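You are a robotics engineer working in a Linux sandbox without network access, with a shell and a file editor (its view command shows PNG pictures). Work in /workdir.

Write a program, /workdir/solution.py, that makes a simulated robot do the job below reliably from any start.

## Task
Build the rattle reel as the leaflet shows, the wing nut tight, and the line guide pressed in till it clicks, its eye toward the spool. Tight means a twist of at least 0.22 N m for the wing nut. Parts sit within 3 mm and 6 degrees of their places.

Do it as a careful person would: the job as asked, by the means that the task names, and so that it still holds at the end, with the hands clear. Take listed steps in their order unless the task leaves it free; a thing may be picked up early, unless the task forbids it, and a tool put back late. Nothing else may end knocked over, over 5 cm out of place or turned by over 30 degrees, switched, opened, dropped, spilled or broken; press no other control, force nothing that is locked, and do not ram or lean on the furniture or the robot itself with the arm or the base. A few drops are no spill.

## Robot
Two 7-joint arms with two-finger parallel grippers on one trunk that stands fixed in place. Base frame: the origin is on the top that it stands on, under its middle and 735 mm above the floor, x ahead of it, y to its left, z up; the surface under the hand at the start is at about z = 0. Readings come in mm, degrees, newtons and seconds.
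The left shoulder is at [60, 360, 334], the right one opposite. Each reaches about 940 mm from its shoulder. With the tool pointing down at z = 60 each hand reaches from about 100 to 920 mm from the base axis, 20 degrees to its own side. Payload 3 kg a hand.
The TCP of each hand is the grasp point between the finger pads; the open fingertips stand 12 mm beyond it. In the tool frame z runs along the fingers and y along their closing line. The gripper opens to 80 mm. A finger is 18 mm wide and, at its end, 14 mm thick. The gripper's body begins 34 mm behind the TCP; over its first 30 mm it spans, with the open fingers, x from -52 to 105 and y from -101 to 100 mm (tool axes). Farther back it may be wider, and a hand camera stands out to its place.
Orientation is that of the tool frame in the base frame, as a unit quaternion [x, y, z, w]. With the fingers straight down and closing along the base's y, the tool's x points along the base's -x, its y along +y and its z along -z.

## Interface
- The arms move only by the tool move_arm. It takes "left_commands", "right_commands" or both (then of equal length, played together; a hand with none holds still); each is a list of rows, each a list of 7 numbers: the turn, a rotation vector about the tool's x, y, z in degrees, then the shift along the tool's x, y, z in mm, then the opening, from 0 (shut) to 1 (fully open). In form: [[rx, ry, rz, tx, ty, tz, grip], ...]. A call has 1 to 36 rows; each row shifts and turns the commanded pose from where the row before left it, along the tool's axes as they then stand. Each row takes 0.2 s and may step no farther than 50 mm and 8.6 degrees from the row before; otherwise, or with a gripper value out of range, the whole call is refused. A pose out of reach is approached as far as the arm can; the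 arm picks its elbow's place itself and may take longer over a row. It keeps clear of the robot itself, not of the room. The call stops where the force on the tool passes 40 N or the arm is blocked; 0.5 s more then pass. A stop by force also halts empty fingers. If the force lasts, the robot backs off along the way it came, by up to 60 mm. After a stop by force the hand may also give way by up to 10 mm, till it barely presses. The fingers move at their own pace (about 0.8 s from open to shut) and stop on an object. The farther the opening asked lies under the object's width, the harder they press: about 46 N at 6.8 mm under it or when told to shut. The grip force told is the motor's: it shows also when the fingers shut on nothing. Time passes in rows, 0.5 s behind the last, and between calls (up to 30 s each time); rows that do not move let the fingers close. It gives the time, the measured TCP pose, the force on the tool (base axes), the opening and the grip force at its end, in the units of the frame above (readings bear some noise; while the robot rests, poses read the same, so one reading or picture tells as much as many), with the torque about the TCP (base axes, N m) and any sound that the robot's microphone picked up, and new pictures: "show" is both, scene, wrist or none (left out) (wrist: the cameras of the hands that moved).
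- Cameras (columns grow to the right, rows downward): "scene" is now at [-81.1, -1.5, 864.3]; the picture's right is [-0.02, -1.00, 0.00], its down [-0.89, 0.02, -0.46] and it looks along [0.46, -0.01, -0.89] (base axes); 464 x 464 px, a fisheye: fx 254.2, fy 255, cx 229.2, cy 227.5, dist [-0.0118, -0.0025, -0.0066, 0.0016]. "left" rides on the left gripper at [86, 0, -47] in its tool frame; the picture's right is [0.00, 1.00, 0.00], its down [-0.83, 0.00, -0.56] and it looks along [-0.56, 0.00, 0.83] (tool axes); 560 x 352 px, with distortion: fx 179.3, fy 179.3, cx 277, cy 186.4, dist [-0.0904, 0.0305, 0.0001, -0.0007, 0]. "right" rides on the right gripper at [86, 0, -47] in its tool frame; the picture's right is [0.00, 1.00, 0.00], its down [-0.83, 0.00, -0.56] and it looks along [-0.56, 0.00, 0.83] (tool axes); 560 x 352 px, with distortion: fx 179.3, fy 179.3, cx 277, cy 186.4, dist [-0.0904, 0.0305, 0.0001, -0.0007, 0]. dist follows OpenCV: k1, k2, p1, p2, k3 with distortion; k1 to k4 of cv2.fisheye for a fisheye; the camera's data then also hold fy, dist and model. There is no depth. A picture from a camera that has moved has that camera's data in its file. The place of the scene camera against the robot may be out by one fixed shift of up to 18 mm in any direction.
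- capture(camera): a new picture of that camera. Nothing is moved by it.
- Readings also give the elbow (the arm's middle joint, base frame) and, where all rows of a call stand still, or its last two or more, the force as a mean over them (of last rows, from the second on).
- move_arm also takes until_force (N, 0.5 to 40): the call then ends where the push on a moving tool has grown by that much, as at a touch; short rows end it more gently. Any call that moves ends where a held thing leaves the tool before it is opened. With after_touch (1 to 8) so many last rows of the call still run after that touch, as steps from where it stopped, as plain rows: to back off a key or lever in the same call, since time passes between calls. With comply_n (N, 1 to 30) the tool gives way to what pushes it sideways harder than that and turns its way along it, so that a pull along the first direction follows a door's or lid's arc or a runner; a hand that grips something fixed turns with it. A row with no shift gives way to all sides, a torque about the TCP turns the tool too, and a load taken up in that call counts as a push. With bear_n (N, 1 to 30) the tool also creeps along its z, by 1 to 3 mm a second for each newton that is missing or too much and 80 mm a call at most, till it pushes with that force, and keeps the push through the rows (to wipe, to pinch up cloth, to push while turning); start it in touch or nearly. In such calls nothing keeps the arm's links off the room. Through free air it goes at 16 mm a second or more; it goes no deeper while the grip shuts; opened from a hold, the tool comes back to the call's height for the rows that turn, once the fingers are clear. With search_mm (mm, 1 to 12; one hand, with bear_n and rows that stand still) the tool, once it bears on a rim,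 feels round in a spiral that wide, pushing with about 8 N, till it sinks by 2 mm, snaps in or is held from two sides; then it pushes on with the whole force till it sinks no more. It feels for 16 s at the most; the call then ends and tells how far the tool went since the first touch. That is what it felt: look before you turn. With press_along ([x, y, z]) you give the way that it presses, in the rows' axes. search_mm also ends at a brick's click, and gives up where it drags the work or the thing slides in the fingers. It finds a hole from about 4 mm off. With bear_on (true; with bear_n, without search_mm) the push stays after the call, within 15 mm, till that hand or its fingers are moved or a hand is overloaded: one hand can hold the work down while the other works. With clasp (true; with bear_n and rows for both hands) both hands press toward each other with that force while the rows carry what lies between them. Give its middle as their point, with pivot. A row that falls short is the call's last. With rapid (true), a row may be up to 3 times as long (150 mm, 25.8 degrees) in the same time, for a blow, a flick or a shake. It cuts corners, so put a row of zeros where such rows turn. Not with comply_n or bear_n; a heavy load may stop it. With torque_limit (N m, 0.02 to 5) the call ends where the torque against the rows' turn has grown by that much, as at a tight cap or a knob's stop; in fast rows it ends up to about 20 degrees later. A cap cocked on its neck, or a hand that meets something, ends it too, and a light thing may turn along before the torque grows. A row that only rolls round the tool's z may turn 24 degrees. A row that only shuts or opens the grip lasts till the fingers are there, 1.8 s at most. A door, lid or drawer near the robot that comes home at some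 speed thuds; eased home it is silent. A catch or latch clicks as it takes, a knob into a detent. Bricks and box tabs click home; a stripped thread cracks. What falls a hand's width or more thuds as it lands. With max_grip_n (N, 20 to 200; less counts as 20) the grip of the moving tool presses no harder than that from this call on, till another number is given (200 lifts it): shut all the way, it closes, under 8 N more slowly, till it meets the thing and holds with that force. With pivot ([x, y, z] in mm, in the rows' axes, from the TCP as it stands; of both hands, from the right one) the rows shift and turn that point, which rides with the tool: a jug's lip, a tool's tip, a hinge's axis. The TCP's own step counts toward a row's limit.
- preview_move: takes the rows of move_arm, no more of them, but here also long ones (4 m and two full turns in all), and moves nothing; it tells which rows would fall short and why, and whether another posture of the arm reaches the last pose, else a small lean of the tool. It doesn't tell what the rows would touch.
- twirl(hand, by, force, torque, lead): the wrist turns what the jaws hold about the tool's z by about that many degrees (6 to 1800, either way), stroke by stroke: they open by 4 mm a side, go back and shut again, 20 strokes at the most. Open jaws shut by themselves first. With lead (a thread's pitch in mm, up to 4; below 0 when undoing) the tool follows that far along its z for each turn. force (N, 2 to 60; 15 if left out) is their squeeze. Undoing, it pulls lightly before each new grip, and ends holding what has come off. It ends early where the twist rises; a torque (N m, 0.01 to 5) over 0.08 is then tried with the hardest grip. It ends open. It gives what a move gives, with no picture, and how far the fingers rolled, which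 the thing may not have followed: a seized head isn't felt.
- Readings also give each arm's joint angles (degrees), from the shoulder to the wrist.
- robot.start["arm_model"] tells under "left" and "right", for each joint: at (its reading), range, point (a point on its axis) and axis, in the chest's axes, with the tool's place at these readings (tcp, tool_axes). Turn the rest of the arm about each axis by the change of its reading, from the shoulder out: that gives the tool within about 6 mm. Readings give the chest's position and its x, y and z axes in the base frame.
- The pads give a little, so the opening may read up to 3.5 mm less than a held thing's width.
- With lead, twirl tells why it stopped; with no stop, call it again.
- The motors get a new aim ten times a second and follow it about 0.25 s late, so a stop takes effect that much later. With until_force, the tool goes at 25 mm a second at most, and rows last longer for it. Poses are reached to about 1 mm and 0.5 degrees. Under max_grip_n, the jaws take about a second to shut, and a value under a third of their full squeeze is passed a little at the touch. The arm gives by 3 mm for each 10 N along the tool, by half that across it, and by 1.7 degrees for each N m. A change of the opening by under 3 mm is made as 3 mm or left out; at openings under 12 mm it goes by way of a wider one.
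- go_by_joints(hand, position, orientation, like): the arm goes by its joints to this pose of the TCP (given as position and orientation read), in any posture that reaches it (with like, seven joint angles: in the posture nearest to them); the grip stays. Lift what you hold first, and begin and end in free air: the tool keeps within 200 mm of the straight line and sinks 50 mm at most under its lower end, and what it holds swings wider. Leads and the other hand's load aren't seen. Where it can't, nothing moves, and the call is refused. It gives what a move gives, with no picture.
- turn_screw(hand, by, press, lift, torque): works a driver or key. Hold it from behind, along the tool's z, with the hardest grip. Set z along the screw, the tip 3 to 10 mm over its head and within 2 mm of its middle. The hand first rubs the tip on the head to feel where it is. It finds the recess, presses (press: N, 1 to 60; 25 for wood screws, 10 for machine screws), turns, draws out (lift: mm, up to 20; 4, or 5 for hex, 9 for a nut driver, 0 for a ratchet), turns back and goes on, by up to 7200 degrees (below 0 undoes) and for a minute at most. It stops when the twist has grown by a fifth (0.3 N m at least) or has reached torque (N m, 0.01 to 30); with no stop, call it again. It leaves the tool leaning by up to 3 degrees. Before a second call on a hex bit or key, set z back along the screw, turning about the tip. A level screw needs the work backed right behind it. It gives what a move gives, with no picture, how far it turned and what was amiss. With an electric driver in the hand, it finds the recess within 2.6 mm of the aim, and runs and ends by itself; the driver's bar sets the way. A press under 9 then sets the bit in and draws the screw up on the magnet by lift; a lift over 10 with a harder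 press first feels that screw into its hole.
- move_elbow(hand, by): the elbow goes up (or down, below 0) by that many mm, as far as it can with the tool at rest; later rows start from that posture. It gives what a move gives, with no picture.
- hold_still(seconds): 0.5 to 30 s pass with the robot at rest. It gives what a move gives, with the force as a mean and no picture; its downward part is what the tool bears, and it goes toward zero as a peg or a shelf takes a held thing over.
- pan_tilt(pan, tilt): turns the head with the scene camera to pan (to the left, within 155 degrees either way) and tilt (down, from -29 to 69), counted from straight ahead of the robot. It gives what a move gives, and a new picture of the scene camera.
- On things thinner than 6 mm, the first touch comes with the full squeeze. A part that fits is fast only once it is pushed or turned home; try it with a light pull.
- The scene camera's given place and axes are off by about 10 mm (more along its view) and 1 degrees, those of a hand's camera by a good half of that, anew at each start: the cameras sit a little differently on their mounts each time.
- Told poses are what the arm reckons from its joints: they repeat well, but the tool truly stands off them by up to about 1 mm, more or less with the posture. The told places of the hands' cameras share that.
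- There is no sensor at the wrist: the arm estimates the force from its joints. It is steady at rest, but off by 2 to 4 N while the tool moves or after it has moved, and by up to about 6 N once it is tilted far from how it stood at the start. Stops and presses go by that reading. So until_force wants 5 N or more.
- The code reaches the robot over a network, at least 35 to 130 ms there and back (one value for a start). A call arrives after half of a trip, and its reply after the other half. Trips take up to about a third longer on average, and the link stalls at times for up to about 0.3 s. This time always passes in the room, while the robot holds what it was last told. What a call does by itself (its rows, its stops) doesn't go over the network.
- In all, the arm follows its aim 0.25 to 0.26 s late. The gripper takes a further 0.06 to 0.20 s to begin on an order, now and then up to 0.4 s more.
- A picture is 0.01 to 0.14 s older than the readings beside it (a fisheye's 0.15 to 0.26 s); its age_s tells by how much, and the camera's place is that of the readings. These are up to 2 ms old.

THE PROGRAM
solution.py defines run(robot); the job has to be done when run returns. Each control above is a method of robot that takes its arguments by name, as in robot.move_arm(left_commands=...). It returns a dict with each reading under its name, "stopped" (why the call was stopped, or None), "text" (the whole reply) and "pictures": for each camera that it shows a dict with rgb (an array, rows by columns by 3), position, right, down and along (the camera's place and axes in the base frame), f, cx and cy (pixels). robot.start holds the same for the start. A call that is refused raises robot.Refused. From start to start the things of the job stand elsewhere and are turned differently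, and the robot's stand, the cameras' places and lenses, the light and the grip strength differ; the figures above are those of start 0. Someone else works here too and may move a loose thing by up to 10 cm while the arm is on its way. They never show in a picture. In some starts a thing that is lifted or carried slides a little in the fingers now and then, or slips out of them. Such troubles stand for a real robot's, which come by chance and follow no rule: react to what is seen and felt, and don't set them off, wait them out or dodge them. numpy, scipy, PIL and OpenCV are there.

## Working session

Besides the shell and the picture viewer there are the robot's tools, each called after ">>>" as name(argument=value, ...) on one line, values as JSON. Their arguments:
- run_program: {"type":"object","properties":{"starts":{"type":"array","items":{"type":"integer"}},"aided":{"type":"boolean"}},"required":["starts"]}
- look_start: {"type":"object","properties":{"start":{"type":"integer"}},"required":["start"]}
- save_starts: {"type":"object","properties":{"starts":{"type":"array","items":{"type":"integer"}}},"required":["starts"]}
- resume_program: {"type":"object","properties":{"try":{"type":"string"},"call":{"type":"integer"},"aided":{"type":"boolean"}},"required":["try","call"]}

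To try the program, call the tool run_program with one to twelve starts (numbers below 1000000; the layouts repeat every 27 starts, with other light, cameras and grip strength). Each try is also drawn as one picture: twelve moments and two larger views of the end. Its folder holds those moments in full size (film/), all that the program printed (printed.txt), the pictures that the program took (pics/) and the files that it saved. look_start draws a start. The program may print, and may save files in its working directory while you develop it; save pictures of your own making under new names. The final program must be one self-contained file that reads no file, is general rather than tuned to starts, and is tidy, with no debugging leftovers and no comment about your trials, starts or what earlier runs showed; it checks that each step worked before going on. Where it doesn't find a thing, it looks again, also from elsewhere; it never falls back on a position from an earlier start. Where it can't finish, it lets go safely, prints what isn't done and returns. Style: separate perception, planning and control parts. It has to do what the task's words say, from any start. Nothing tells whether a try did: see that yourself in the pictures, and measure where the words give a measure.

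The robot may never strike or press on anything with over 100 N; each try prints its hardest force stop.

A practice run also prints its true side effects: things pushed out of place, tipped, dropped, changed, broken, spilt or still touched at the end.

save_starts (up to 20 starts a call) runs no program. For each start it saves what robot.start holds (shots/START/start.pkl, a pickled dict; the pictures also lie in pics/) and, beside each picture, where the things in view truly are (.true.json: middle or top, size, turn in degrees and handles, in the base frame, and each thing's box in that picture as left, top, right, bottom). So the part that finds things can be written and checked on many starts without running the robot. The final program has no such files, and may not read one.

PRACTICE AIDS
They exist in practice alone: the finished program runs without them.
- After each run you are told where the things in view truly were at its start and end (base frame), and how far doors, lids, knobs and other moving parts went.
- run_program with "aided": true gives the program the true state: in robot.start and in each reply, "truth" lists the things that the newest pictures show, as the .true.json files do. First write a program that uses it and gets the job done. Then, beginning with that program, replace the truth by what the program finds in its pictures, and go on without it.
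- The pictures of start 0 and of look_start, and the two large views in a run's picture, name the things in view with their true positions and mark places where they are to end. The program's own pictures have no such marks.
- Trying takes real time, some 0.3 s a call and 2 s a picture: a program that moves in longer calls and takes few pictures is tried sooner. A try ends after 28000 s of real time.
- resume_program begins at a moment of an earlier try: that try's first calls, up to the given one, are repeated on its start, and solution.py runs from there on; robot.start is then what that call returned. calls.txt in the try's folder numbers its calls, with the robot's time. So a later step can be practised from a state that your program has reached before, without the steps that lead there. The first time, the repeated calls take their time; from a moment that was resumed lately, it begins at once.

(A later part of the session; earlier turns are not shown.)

```bash
cd /workdir; ls; wc -l src/*.py dev/*.py; cat dev/build.sh; cat src/a_head.py
```

```text
__pycache__
dev
pics
runs
shots
solution.py
src
start0
  257 src/a_head.py
  162 src/b_kit.py
  242 src/c_vision.py
  213 src/d_detect.py
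  154 src/e_plan.py
  133 src/f_control.py
   43 dev/ba.py
   36 dev/base0.py
   10 dev/lv.py
   26 dev/m1.py
   35 dev/m2.py
   52 dev/m3.py
   23 dev/rec.py
   31 dev/t.py
    5 dev/t_board.py
   12 dev/t_cal.py
   17 dev/t_find.py
   13 dev/t_top.py
   85 dev/tools.py
   17 dev/up.py
   38 dev/x_data.py
   14 dev/x_hand.py
   34 dev/x_probe.py
 1652 total
#!/bin/bash
# build.sh [extra files]: concatenates the sources into solution.py
cd /workdir; cat src/*.py "$@" > solution.py; python3 -m py_compile solution.py && wc -l solution.py
"""Builds the rattle reel with two arms.

The file has five parts: the kit's shapes, perception, planning, control and the job itself.
Lengths are in mm, forces in N, angles in degrees; poses are in the robot's base frame.
"""
import functools
import itertools

import cv2
import numpy as np
from scipy.spatial.transform import Rotation

# ======================================================================================
# Geometry
# ======================================================================================

EX, EY, EZ = np.eye(3)
HANDS = ("left", "right")


def unit(v):
    v = np.asarray(v, float)
    return v / np.maximum(np.linalg.norm(v, axis=-1, keepdims=True), 1e-12)


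def turn(axis, degrees):
    return Rotation.from_rotvec(unit(axis) * np.radians(degrees)).as_matrix()


def turn_between(a, b):
    """The least rotation that takes direction a to direction b."""
    axis = np.cross(a, b)
    if np.linalg.norm(axis) < 1e-9:
        axis = np.cross(a, EX if abs(a[0]) < 0.9 else EY)
    return turn(axis, angle_between(a, b))


def angle_between(a, b):
    return float(np.degrees(np.arccos(np.clip(unit(a) @ unit(b), -1, 1))))


def heading_of(v):
    return float(np.degrees(np.arctan2(v[1], v[0])))


def toward(heading):
    return np.array([np.cos(np.radians(heading)), np.sin(np.radians(heading)), 0.0])


def wrap(angle, period=360.0):
    return (angle + period / 2) % period - period / 2


class Pose:
    """A rigid placement. pose(points) maps points out of it, a @ b chains two."""

    def __init__(self, p=(0, 0, 0), R=None):
        self.p = np.array(p, float)
        self.R = np.eye(3) if R is None else np.array(R, float)

    def __call__(self, points):
        return np.asarray(points, float) @ self.R.T + self.p

    def __matmul__(self, other):
        return Pose(self(other.p), self.R @ other.R)

    def local(self, points):
        return (np.asarray(points, float) - self.p) @ self.R

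    def inverse(self):
        return Pose(-self.p @ self.R, self.R.T)

    def shifted(self, step):
        return Pose(self.p + step, self.R)

    def turned(self, R, about=None):
        about = self.p if about is None else about
        return Pose(about + R @ (self.p - about), R @ self.R)

    @property
    def axis(self):
        return self.R[:, 2]

    @property
    def yaw(self):
        return heading_of(self.R[:, 0])

    @property
    def tilt(self):
        return angle_between(self.axis, EZ)


def upright(p, yaw=0.0):
    return Pose(p, turn(EZ, yaw))


def tool_down(heading, lean=0.0):
    """Tool axes with the camera looking along the heading; a lean swings the fingers that way."""
    return turn(EZ, heading) @ np.diag([-1.0, 1.0, -1.0]) @ turn(EY, -lean)


class Shape:
    """Edges that a thing shows and the solids that it fills, in its own frame."""

    def __init__(self):
        self.rings, self.walls, self.lines = [], [], []
        self.cylinders, self.boxes = [], []

    def ring(self, r, z, at=(0, 0), dark=False, frame=None):
        self.rings.append(((frame or Pose()) @ Pose([*at, z]), r, dark))
        return self

    def wall(self, r0, z0, r1, z1, at=(0, 0)):
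        self.walls.append((np.array([*at, 0.0]), r0, z0, r1, z1))
        return self

    def line(self, *corners):
        corners = np.array(corners, float)
        self.lines += zip(corners[:-1], corners[1:])
        return self

    def solid_cylinder(self, r, z0, z1, at=(0, 0), frame=None):
        self.cylinders.append(((frame or Pose()) @ Pose([*at, (z0 + z1) / 2]), r, (z1 - z0) / 2))
        return self

    def solid_box(self, low, high, frame=None):
        low, high = np.minimum(low, high), np.maximum(low, high)
        self.boxes.append(((frame or Pose()) @ Pose((low + high) / 2), (high - low) / 2))
        return self

    def cylinder(self, r, z0, z1, at=(0, 0), foot=True):
        if foot:
            self.ring(r, z0, at)
        return self.ring(r, z1, at).wall(r, z0, r, z1, at).solid_cylinder(r, z0, z1, at)

    def block(self, low, high):
        (x0, y0, _), (x1, y1, z) = low, high
        return self.line((x0, y0, z), (x1, y0, z), (x1, y1, z), (x0, y1, z), (x0, y0, z)).solid_box(low, high)

    def edges(self, eye):
        """Points on the edges seen from the eye, their tangents, and 1 where the inside is dark."""
        points, tangents, dark = [], [], []
        for frame, r, is_dark in self.rings:
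            a = np.linspace(0, 2 * np.pi, int(np.clip(5 * r, 16, 120)), endpoint=False)
            points.append(frame(r * np.c_[np.cos(a), np.sin(a), 0 * a]))
            tangents.append(np.c_[-np.sin(a), np.cos(a), 0 * a] @ frame.R.T)
            dark.append(np.full(len(a), float(is_dark)))
        segments = list(self.lines)
        for centre, r0, z0, r1, z1 in self.walls:
            gap = eye - centre
            r_at_eye = r0 + (r1 - r0) * (gap[2] - z0) / (z1 - z0)
            spread = np.degrees(np.arccos(np.clip(r_at_eye / max(np.hypot(*gap[:2]), 1e-6), -1, 1)))
            for side in (-1, 1):
                out = toward(heading_of(gap) + side * spread)
                segments.append((centre + r0 * out + z0 * EZ, centre + r1 * out + z1 * EZ))
        for k, (a, b) in enumerate(segments):
            length = np.linalg.norm(b - a)
            count = int(np.clip(length / (1.2 if k >= len(self.lines) or length < 30 else 3.0), 3, 70))
            points.append(a + np.outer((np.arange(count) + 1) / (count + 1), b - a))
            tangents.append(np.tile(unit(b - a), (count, 1)))
            dark.append(np.zeros(count))
        return np.vstack(points), np.vstack(tangents), np.concatenate(dark)

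    def spheres(self):
        """Middles and radii of spheres round the solids, the boxes first."""
        return (np.array([solid[0].p for solid in self.boxes + self.cylinders]).reshape(-1, 3),
                np.array([np.linalg.norm(half) for _, half in self.boxes] +
                         [np.hypot(r, half) for _, r, half in self.cylinders]))

    def hides(self, eye, points, grow=0.0):
        """Which of the points lie behind or inside this shape's solids."""
        hidden = np.zeros(len(points), bool)
        middles, radii = self.spheres[0] - eye, self.spheres[1] + 2 * abs(grow)
        near = (middles ** 2).sum(1) - (unit(points - eye) @ middles.T) ** 2 < radii ** 2
        for k in np.flatnonzero(near.any(0)):
            frame, *size = (self.boxes + self.cylinders)[k]
            start = frame.local(eye)
            way = frame.local(points[near[:, k]]) - start + 1e-9
            t0, t1 = (-size[-1] - grow - start) / way, (size[-1] + grow - start) / way
            enter, leave = np.minimum(t0, t1), np.maximum(t0, t1)
            if len(size) == 2:
                a, b = (way[:, :2] ** 2).sum(1), way[:, :2] @ start[:2]
                root = np.sqrt(np.maximum(b * b - a * (start[:2] @ start[:2] - (size[0] + grow) ** 2), 0))
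                enter[:, :2], leave[:, :2] = ((-b - root) / a)[:, None], ((-b + root) / a)[:, None]
            hidden[near[:, k]] |= np.maximum(enter.max(1), 0) < np.minimum(leave.min(1), 1)
        return hidden

    def hulls(self):
        """For each solid, the corner points that span it."""
        signs = np.array(list(itertools.product((-1, 1), repeat=3)))
        rim = np.array([toward(a) + side * EZ for a in range(0, 360, 15) for side in (-1, 1)])
        return ([frame(signs * half) for frame, half in self.boxes] +
                [frame(rim * [r, r, half]) for frame, r, half in self.cylinders])

    def corners(self):
        return np.vstack(self.hulls)

    @property
    def middle(self):
        return (self.corners.min(0) + self.corners.max(0)) / 2

    @property
    def radius(self):
        return np.linalg.norm(self.corners - self.middle, axis=1).max()

    def skin(self, step):
        """Points on the faces of the solids, at most a step apart."""
        def ticks(half):
            return np.linspace(-half, half, int(2 * half / step) + 2)

        points = []
        for frame, half in self.boxes:
            q = np.stack(np.meshgrid(*map(ticks, half)), -1).reshape(-1, 3)
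            points.append(frame(q[(np.abs(q) > half - 1e-6).any(1)]))
        for frame, r, half in self.cylinders:
            around = np.array([toward(a) for a in np.linspace(0, 360, int(6.3 * r / step) + 6, endpoint=False)])
            points += [frame(r * around + z * EZ) for z in ticks(half)]
            points += [frame(x * around + z * EZ) for z in (-half, half) for x in np.arange(step / 2, r, step)]
        return np.vstack(points)

    def distance(self, points):
        """Signed distance of the points from this shape's solids."""
        best = np.full(len(points), np.inf)
        gaps = [np.abs(frame.local(points)) - half for frame, half in self.boxes]
        for frame, r, half in self.cylinders:
            q = frame.local(points)
            gaps.append(np.c_[np.hypot(q[:, 0], q[:, 1]) - r, np.abs(q[:, 2]) - half])
        for gap in gaps:
            best = np.minimum(best, np.linalg.norm(np.maximum(gap, 0), axis=1) + np.minimum(gap.max(1), 0))
        return best


class Body:
    """A shape at a pose."""

    def __init__(self, shape, pose, name=""):
        self.shape, self.pose, self.name = shape, pose, name

    def at(self, pose):
        return Body(self.shape, pose, self.name)

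    @property
    def middle(self):
        return self.pose(self.shape.middle)

    @property
    def lowest(self):
        return self.pose(self.shape.corners)[:, 2].min()

    def hides(self, eye, points, grow=0.0):
        return self.shape.hides(self.pose.local(eye), self.pose.local(points), grow)

    def distance(self, points):
        return self.shape.distance(self.pose.local(points))
```

```bash
cd /workdir; cat src/b_kit.py src/c_vision.py
```

```text
# ======================================================================================
# The kit and the robot: shapes in their own frames (a part's origin is the middle of its foot)
# ======================================================================================

BOARD_TOP = 12.0
BOARD_HALF = (280.0, 140.0)
BRACKET_ON_BOARD = Pose([0, -45, BOARD_TOP])
LEAFLET_BEHIND_BOARD = Pose([10, 168, 0])
BRACKET_TOP = 19.0
AXLE_AT, AXLE_TOP = (22.5, 0.0), 116.0
GUIDE_HOLE_AT = (-57.5, 0.0)
DISC_RADIUS, DISC_TOP = 52.0, 12.0
RUNG_HOLES = [38.1 * toward(60 * k)[:2] for k in range(6)]
BELL_PINS = [22.0 * toward(30 + 120 * k)[:2] for k in range(3)]
PIN_TOP = 41.0

# Where the board holds the parts that have a holder.
HOLDERS = {
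    "bushing": [(0, 80, 12)],
    "washer": [(60, 80, 20)],
    "rung": [(x, y, 16) for x in (150, 200, 250) for y in (35, 90)],
    "guide": [(250, -95, 18)],
}


def board_shape():
    shape = Shape().block((-BOARD_HALF[0], -BOARD_HALF[1], 0), (*BOARD_HALF, BOARD_TOP))
    for y in (35, 90):
        shape.block((130, y - 13, 12), (270, y + 13, 30))
    shape.block((237, -108, 12), (263, -82, 27))
    for end, side in itertools.product((-1, 1), repeat=2):
        shape.block((end * 53.5, -45 + side * 38.5, 12), (end * 83.5, -45 + side * 48.5, 20))
    for end in (-1, 1):
        shape.block((end * 83.5, -70, 12), (end * 93.5, -20, 20))
    for x in (150, 200, 250):
        shape.solid_cylinder(1.6, 12, 22, (x, -35))
    shape.solid_cylinder(3.5, 12, 22, (-60, 80)).solid_cylinder(3.5, 12, 34, (0, 80))
    return shape.solid_cylinder(3.5, 12, 26, (60, 80)).solid_cylinder(8, 12, 20, (60, 80))


def bracket_shape():
    shape = Shape().block((-82.3, -37.4, 0), (82.3, 37.4, BRACKET_TOP))
    return shape.cylinder(4, BRACKET_TOP, AXLE_TOP - 0.7, AXLE_AT).ring(4, BRACKET_TOP, GUIDE_HOLE_AT, dark=True)


def spool_shape(hub_radius, height, pins=()):
    shape = Shape().cylinder(DISC_RADIUS, 0, DISC_TOP).cylinder(hub_radius, DISC_TOP, height)
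    shape.ring(6.5, height, dark=True)
    for at in RUNG_HOLES:
        shape.ring(5.1, DISC_TOP - (0.7 if pins else 0.0), at, dark=True)
    for at in pins:
        shape.wall(1.5, DISC_TOP, 1.5, PIN_TOP - 1, at).solid_cylinder(1.5, DISC_TOP, PIN_TOP, at)
    return shape


def bell_shape():
    shape = Shape().ring(8.5, 0.5).ring(4.0, 17.4).ring(2.3, 17.9, dark=True)
    profile = [(8.5, 0.5), (7.25, 5.0), (6.8, 12.0), (5.7, 15.5), (4.1, 17.3)]
    for (r0, z0), (r1, z1) in zip(profile, profile[1:]):
        shape.wall(r0, z0, r1, z1).solid_cylinder(r1, 0, z1)
    return shape.solid_cylinder(8.5, 0, 0.8).solid_cylinder(7.8, 0, 2.5)


def nut_shape():
    shape = Shape().cylinder(8.9, 0, 10.3).ring(4.0, 10.3, dark=True).ring(4.0, 0, dark=True)
    for side in (-1, 1):
        wing = Pose([side * 13.9, 0, 14.1], turn(EX, 90))
        shape.ring(6.45, -1.9, frame=wing).ring(6.45, 1.9, frame=wing).solid_cylinder(6.45, -1.9, 1.9, frame=wing)
    return shape


def guide_shape():
    shape = Shape().ring(6.3, 9).wall(6.3, 9, 6.3, 42).solid_cylinder(6.3, 9, 43).solid_cylinder(4, 0, 9)
    eye = Pose([0, 0, 52], turn(EY, 90))
    for x in (-3.15, 3.15):
        shape.ring(9, x, frame=eye).ring(4.5, x, frame=eye)
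    return shape.solid_cylinder(9, -3.15, 3.15, frame=eye)


def leaflet_shape():
    """The sheet leans back from its foot, which is the origin."""
    sheet = Pose(R=turn(EX, 63))
    shape = Shape().line(*sheet([(-210, 0, 0), (-210, 297, 0), (210, 297, 0), (210, 0, 0), (-210, 0, 0)]))
    for y in range(0, 297, 27):
        shape.solid_box((-210, y, -6), (210, y + 27, 0), sheet)
    return shape


def stand_shape():
    """The feet of the head's mast and of the arms."""
    shape = Shape().solid_cylinder(48, 0, 140).solid_box((-105, -28, 85), (78, 28, 115))
    for y in (-360, 360):
        shape.solid_cylinder(75, 0, 140, (60, y))
        shape.solid_box((-95, y - 100, 0), (95, y + 100, 25)).solid_box((-95, y - 75, 0), (60, y + 75, 140))
    return shape


BOARD = board_shape()
LEAFLET = leaflet_shape()
STAND = stand_shape()
MASTS = Shape().solid_cylinder(35, 0, 900).solid_cylinder(75, 0, 400, (60, 360)).solid_cylinder(75, 0, 400, (60, -360))
BRACKET = bracket_shape()
SHAPES = {
    "spacer": Shape().cylinder(12, 0, 12).ring(4.2, 12, dark=True).ring(4.2, 0, dark=True),
    "bushing": Shape().cylinder(6.2, 0.7, 68.3).ring(4.3, 68.3, dark=True),
    "red half": spool_shape(11, 44, BELL_PINS),
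    "bell": bell_shape(),
    "rung": Shape().cylinder(4.95, 1.2, 50.8),
    "cream half": spool_shape(13, 24),
    "washer": Shape().cylinder(12.9, 0, 3).ring(4.4, 3),
    "wing nut": nut_shape(),
    "guide": guide_shape(),
}

# How a part can come to rest other than on its foot: by how much it is then tipped over its x axis.
LYING = {"spacer": [90], "bushing": [90], "bell": [97], "rung": [90], "wing nut": [123, -123], "guide": [90]}
# The turn about its axis after which a part looks the same; round parts aren't listed.
PERIODS = {"red half": 120, "cream half": 60, "wing nut": 180, "guide": 180}

# Colours against the board's, as logarithms of red / green, blue / green and green: the usual one,
# and how it changes from shade to light.
COLOURS = {
    "board": ((0.0, 0.0, -0.05), (0.0, 0.0, 0.3)),
    "table": ((0.29, -0.42, 0.3), (-0.03, 0.09, 0.25)),
    "spacer": ((0.16, -0.16, 0.6), (0.0, 0.02, 0.2)),
    "bushing": ((0.52, -0.45, -0.8), (-0.09, 0.15, 0.1)),
    "red half": ((0.95, -0.2, -0.5), (-0.3, 0.04, 0.4)),
    "bell": ((0.39, -0.92, -0.12), (-0.07, 0.22, 0.3)),
    "rung": ((0.29, -0.41, 0.42), (-0.03, 0.05, 0.2)),
    "cream half": ((0.18, -0.22, 0.55), (-0.01, 0.03, 0.2)),
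    "washer": ((0.15, -0.09, -0.77), (0.0, 0.0, 0.12)),
    "wing nut": ((0.16, -0.14, 0.1), (0.0, 0.02, 0.35)),
    "guide": ((-0.4, -0.52, -0.07), (0.1, 0.08, 0.15)),
    "cloth": ((0.62, -0.62, 0.05), (-0.1, 0.12, 0.3)),
}

CAMERA_IN_TOOL = Pose([85.7, 0.0, -47.6], turn(EY, -34.2) @ turn(EZ, 90))
FINGERTIP = 12.3
FULL_OPENING = 80.0


@functools.lru_cache(maxsize=64)
def gripper_shape(opening):
    shape = Shape().solid_box((-23, -102, -60), (23, 102, -33))
    for side in (-1, 1):
        y = side * opening / 2
        shape.solid_box((-9, y, -6.5), (9, y + side * 14.5, FINGERTIP))
        shape.solid_box((-10.5, y + side * 8, -14), (10.5, y + side * 21, -6.5))
        shape.solid_box((-10.5, y + side * 12, -34), (10.5, y + side * 26.5, -14))
    return shape


def finger_marks(opening):
    """The borders between the black pads and the white fingers."""
    shape = Shape()
    for side in (-1, 1):
        y = side * (opening / 2 + 9.0)
        out = y + side * 5.3
        shape.line((-7, y, -6.5), (9, y, -6.5), (9, y, 9.3), (9, out, 9.3), (9, out, -6.5))
    return shape


# ======================================================================================
# Perception: cameras and edge fitting
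# ======================================================================================

class Mount:
    """How a camera truly sits on its mount, against its told place (in the camera's axes)."""

    def __init__(self):
        self.error = Pose()
        self.board_colour = np.zeros(3)


class View:
    """One picture with the place that it was taken from."""

    def __init__(self, picture, mount, tool=None, opening=80.0):
        self.rgb = np.ascontiguousarray(picture["rgb"][:, :, :3])
        self.image = cv2.GaussianBlur(self.rgb.astype(np.float32), (0, 0), 0.6)
        self.focal = np.array([picture["f"], picture.get("fy", picture["f"])], float)
        self.centre = np.array([picture["cx"], picture["cy"]], float)
        self.dist = np.r_[picture.get("dist", []), np.zeros(5)][:5]
        self.fisheye = picture.get("model") == "fisheye"
        axes = np.array([picture["right"], picture["down"], picture["along"]], float).T
        self.told = Pose(picture["position"], Rotation.from_matrix(axes).as_matrix())
        self.mount, self.tool, self.opening = mount, None, opening
        if tool is not None:
            self.tool = Pose(tool.p, self.told.R @ CAMERA_IN_TOOL.R.T)
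            self.told = self.tool @ CAMERA_IN_TOOL
        self.drift = np.zeros(3)
        self.fields = {}

    @property
    def pose(self):
        return (self.told @ self.mount.error).shifted(self.drift)

    @property
    def eye(self):
        return self.pose.p

    def gripper(self):
        return [] if self.tool is None else [Body(gripper_shape(self.opening), self.tool.shifted(self.drift))]

    def project(self, points):
        """Pixels of the points, and which of them fall inside the picture."""
        q = self.pose.local(points)
        k = self.dist
        if self.fisheye:
            side = np.maximum(np.hypot(q[:, 0], q[:, 1]), 1e-9)
            a = np.arctan2(side, q[:, 2])
            scale = a * (1 + k[0] * a ** 2 + k[1] * a ** 4 + k[2] * a ** 6 + k[3] * a ** 8) / side
            flat, ahead = q[:, :2] * scale[:, None], a < 1.05
        else:
            x, y = (q[:, :2] / np.maximum(q[:, 2:], 1e-3)).T
            r2 = x * x + y * y
            scale = 1 + k[0] * r2 + k[1] * r2 ** 2 + k[4] * r2 ** 3
            flat = np.c_[x * scale + 2 * k[2] * x * y + k[3] * (r2 + 2 * x * x),
                         y * scale + k[2] * (r2 + 2 * y * y) + 2 * k[3] * x * y]
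            ahead = (q[:, 2] > 5) & (r2 < 3.5)
        pixels = np.clip(flat * self.focal + self.centre, -1e4, 1e4)
        size = np.array(self.rgb.shape[1::-1])
        return pixels, ahead & (pixels > 4).all(1) & (pixels < size - 5).all(1)

    def rays(self, pixels):
        K = np.array([[self.focal[0], 0, self.centre[0]], [0, self.focal[1], self.centre[1]], [0, 0, 1]])
        pixels = np.array(pixels, float).reshape(-1, 1, 2)
        if self.fisheye:
            flat = cv2.fisheye.undistortPoints(pixels, K, self.dist[:4])
        else:
            flat = cv2.undistortPointsIter(pixels, K, self.dist, None, None, (3, 40, 1e-8))
        return unit(np.c_[flat[:, 0], np.ones(len(flat))]) @ self.pose.R.T

    def on_level(self, pixels, z):
        rays = self.rays(pixels)
        return self.eye + rays * ((z - self.eye[2]) / np.minimum(rays[:, 2], -1e-3))[:, None]

    def colours(self, pixels, image=None):
        """The picture's colours at an array of pixels of any shape."""
        image = self.image if image is None else image
        flat = np.asarray(pixels, np.float32).reshape(-1, 2)
        padded = np.resize(flat, (-(-len(flat) // 1000) * 1000, 2)).reshape(-1, 1000, 2)
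        if not len(flat):
            return np.zeros((*np.shape(pixels)[:-1], image[0, 0].size))
        values = cv2.remap(image, padded, None, cv2.INTER_CUBIC, borderMode=cv2.BORDER_REPLICATE)
        return values.reshape(len(padded) * 1000, -1)[:len(flat)].reshape(*np.shape(pixels)[:-1], -1)

    def tones(self):
        red, green, blue = np.log(self.image + 6).transpose(2, 0, 1)
        return np.dstack([red - green, blue - green, green])

    def likeness(self, name):
        """Per pixel, 0 to 1: how much more it has this thing's colour than the board's or the table's."""
        def fitness(kind):
            usual, shading = COLOURS[kind]
            spread = np.diag([0.04, 0.045, 0.16]) ** 2 + np.outer(shading, shading)
            gap = self.tones - self.mount.board_colour - usual
            return np.exp(-0.5 * (gap @ np.linalg.inv(spread) * gap).sum(2))

        if name not in self.fields:
            own = fitness(name)
            share = (own / (own + fitness("board") + fitness("table") + 0.003)).astype(np.float32)
            self.fields[name] = cv2.medianBlur(share, 5)
        return self.fields[name]

    def sees(self, points, others=(), grow=0.5):
        seen = self.project(points)[1]
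        for other in [*others, *self.gripper()]:
            seen[seen] = ~other.hides(self.eye, points[seen], grow)
        return seen


def visible_edges(view, body, others=(), on_gripper=False):
    """Points of the body's edges in view, with their pixels, normals in the picture and darkness."""
    points, tangents, dark = body.shape.edges(body.pose.local(view.eye))
    points, tangents = body.pose(points), tangents @ body.pose.R.T
    lifted = points + 1.2 * unit(view.eye - points)
    seen = ~body.hides(view.eye, lifted, -0.3)
    seen &= view.project(points)[1] if on_gripper else view.sees(lifted, [b for b in others if b is not body], 0.8)
    points, tangents, dark = points[seen], tangents[seen], dark[seen]
    pixels = view.project(points)[0]
    along = unit(view.project(points + 0.1 * tangents)[0] - pixels)
    return points, pixels, np.c_[-along[:, 1], along[:, 0]], dark


def edge_strength(view, pixels, normals, dark, reach):
    """Contrast across each edge point at offsets along its normal: (offsets, strengths)."""
    offsets = np.arange(-reach - 1.0, reach + 1.01, 0.5)
    along = np.c_[normals[:, 1], -normals[:, 0]]
    across = pixels[:, None] + offsets[:, None] * normals[:, None]
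    profile = sum(view.colours(across + side * along[:, None]) for side in (-0.8, 0.0, 0.8)) / 3
    slope = profile[:, 2:] - profile[:, :-2]
    strength = np.linalg.norm(slope, axis=2)
    return offsets[1:-1], np.where(dark[:, None] * slope.sum(2) < 0, 0.0, strength)


def match_edges(view, pixels, normals, dark, reach):
    """For each edge point: how far off along its normal the picture's edge lies, and a weight."""
    offsets, strength = edge_strength(view, pixels, normals, dark, reach)
    before, here, after = strength[:, :-2], strength[:, 1:-1], strength[:, 2:]
    nearness = np.exp(-0.5 * (offsets[1:-1] / (0.6 * reach)) ** 2)
    merit = np.where((here > before) & (here >= after), np.sqrt(here) * nearness, 0.0)
    rows, best = np.arange(len(pixels)), merit.argmax(1)
    a, b, c = before[rows, best], here[rows, best], after[rows, best]
    offset = offsets[1:-1][best] + 0.25 * (a - c) / np.minimum(a - 2 * b + c, -1e-6)
    found = merit[rows, best] > 0
    return np.where(found, offset, 0.0), found * np.clip((b - 3.0) / 12.0, 0, 1)


def fit(views, free, others=(), reaches=(4, 3, 2, 1.5, 1.5), mount=None, drift=0.0):
    """Moves bodies till their edges lie on those of the pictures; gives the share that matched.

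    free lists (body, sigmas) or (body, sigmas, frame): how far the body may shift along (mm) and
    turn about (degrees) the frame's axes. With mount, those are the same for the cameras' mounts,
    which the fingers then help to fix; drift is how far each view may stand off its told place.
    """
    mounts = list({id(v.mount): v.mount for v in views}.values()) if mount is not None else []
    to_radians = np.array([1, 1, 1, *[np.pi / 180] * 3])
    sigmas = np.concatenate([np.array(f[1]) * to_radians for f in free] +
                            [np.array(mount) * to_radians for _ in mounts] + [np.full(3 * len(views), drift)])
    frames = [f[2] if len(f) > 2 else Pose(f[0].pose.p) for f in free]
    bodies = [f[0] for f in free]
    first_view = 6 * (len(free) + len(mounts))
    total = np.zeros(len(sigmas))
    share = 0.0
    for reach in reaches:
        rows, misses, weights = [], [], []
        for v, view in enumerate(views):
            items = list(enumerate(bodies))
            if mounts and view.tool is not None:
                items.append((None, Body(finger_marks(view.opening), view.tool.shifted(view.drift))))
            for b, body in items:
                points, pixels, normals, dark = visible_edges(view, body, [*bodies, *others], b is None)
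                if not len(points):
                    continue
                miss, weight = match_edges(view, pixels, normals, dark, reach)
                g = np.stack([((view.project(points + 0.05 * e)[0] - pixels) * normals).sum(1) / 0.05
                              for e in np.eye(3)], 1)
                J = np.zeros((len(points), len(sigmas)))
                if b is not None:
                    J[:, 6 * b:6 * b + 6] = np.c_[g @ frames[b].R, np.cross(points - frames[b].p, g) @ frames[b].R]
                    J[:, first_view + 3 * v:first_view + 3 * v + 3] = -g
                if mounts:
                    m, cam = 6 * (len(free) + mounts.index(view.mount)), view.pose
                    J[:, m:m + 6] = -np.c_[g @ cam.R, np.cross(points - cam.p, g) @ cam.R]
                rows.append(J * sigmas)
                misses.append(miss)
                weights.append(weight)
        if not rows:
            return 0.0
        J, miss, weight = np.vstack(rows), np.concatenate(misses), np.concatenate(weights)
        step = np.zeros(len(sigmas))
        for scale in (0.7 * reach, 0.5 * reach, 0.35 * reach, 0.3 * reach):
            w = weight / (1 + ((miss - J @ step) / scale) ** 2) ** 2 / 0.7 ** 2
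            step = np.linalg.solve(J.T @ (J * w[:, None]) + np.eye(len(step)), J.T @ (w * miss) - total)
        share = float(np.mean(weight * (np.abs(miss - J @ step) < 0.7)))
        total += step
        step = step * sigmas
        for b, body in enumerate(bodies):
            shift, spin = frames[b].R @ step[6 * b:6 * b + 3], frames[b].R @ step[6 * b + 3:6 * b + 6]
            body.pose = body.pose.turned(Rotation.from_rotvec(spin).as_matrix(), frames[b].p).shifted(shift)
            frames[b] = frames[b].shifted(shift)
        for k, m in enumerate(mounts):
            d = step[6 * (len(free) + k):][:6]
            m.error = m.error @ Pose(d[:3], Rotation.from_rotvec(d[3:]).as_matrix())
        for v, view in enumerate(views):
            view.drift = view.drift + step[first_view + 3 * v:][:3]
    return share


def edge_field(view, blur):
    """Per pixel, the doubled direction of the edge there; its length nears 1 on a clear edge."""
    if blur not in view.fields:
        gx = cv2.Sobel(view.image, cv2.CV_32F, 1, 0, scale=0.25)
        gy = cv2.Sobel(view.image, cv2.CV_32F, 0, 1, scale=0.25)
        xx, yy, xy = (gx * gx).sum(2), (gy * gy).sum(2), (gx * gy).sum(2)
        field = np.dstack([xx - yy, 2 * xy]) / (xx + yy + 12.0 ** 2)[:, :, None]
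        view.fields[blur] = cv2.GaussianBlur(field, (0, 0), blur)
    return view.fields[blur]


def scan(views, body, shifts, others=(), blur=1.0, most=250, on_gripper=False):
    """How well the body's edges agree with the pictures (-1 to 1) at each of the shifts."""
    score, count = np.zeros(len(shifts)), 0
    for view in views:
        points, _, normals, _ = visible_edges(view, body, others, on_gripper)
        keep = slice(None, None, len(points) // most + 1)
        points, (nx, ny) = points[keep], normals[keep].T
        if len(points):
            pixels = view.project((points + shifts[:, None]).reshape(-1, 3))[0]
            size = np.array(view.rgb.shape[1::-1])
            col, row = np.clip(np.rint(pixels), 0, size - 1).astype(int).T
            field = edge_field(view, blur)[row, col].reshape(len(shifts), -1, 2)
            score += field[:, :, 0] @ (nx * nx - ny * ny) + field[:, :, 1] @ (2 * nx * ny)
            count += len(points)
    return score / max(count, 20)


def grid(reach, step, axes=(EX, EY)):
    ticks = np.arange(-round(reach / step), round(reach / step) + 1) * step
    return np.array(list(itertools.product(ticks, repeat=len(axes)))) @ np.array(axes)
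```

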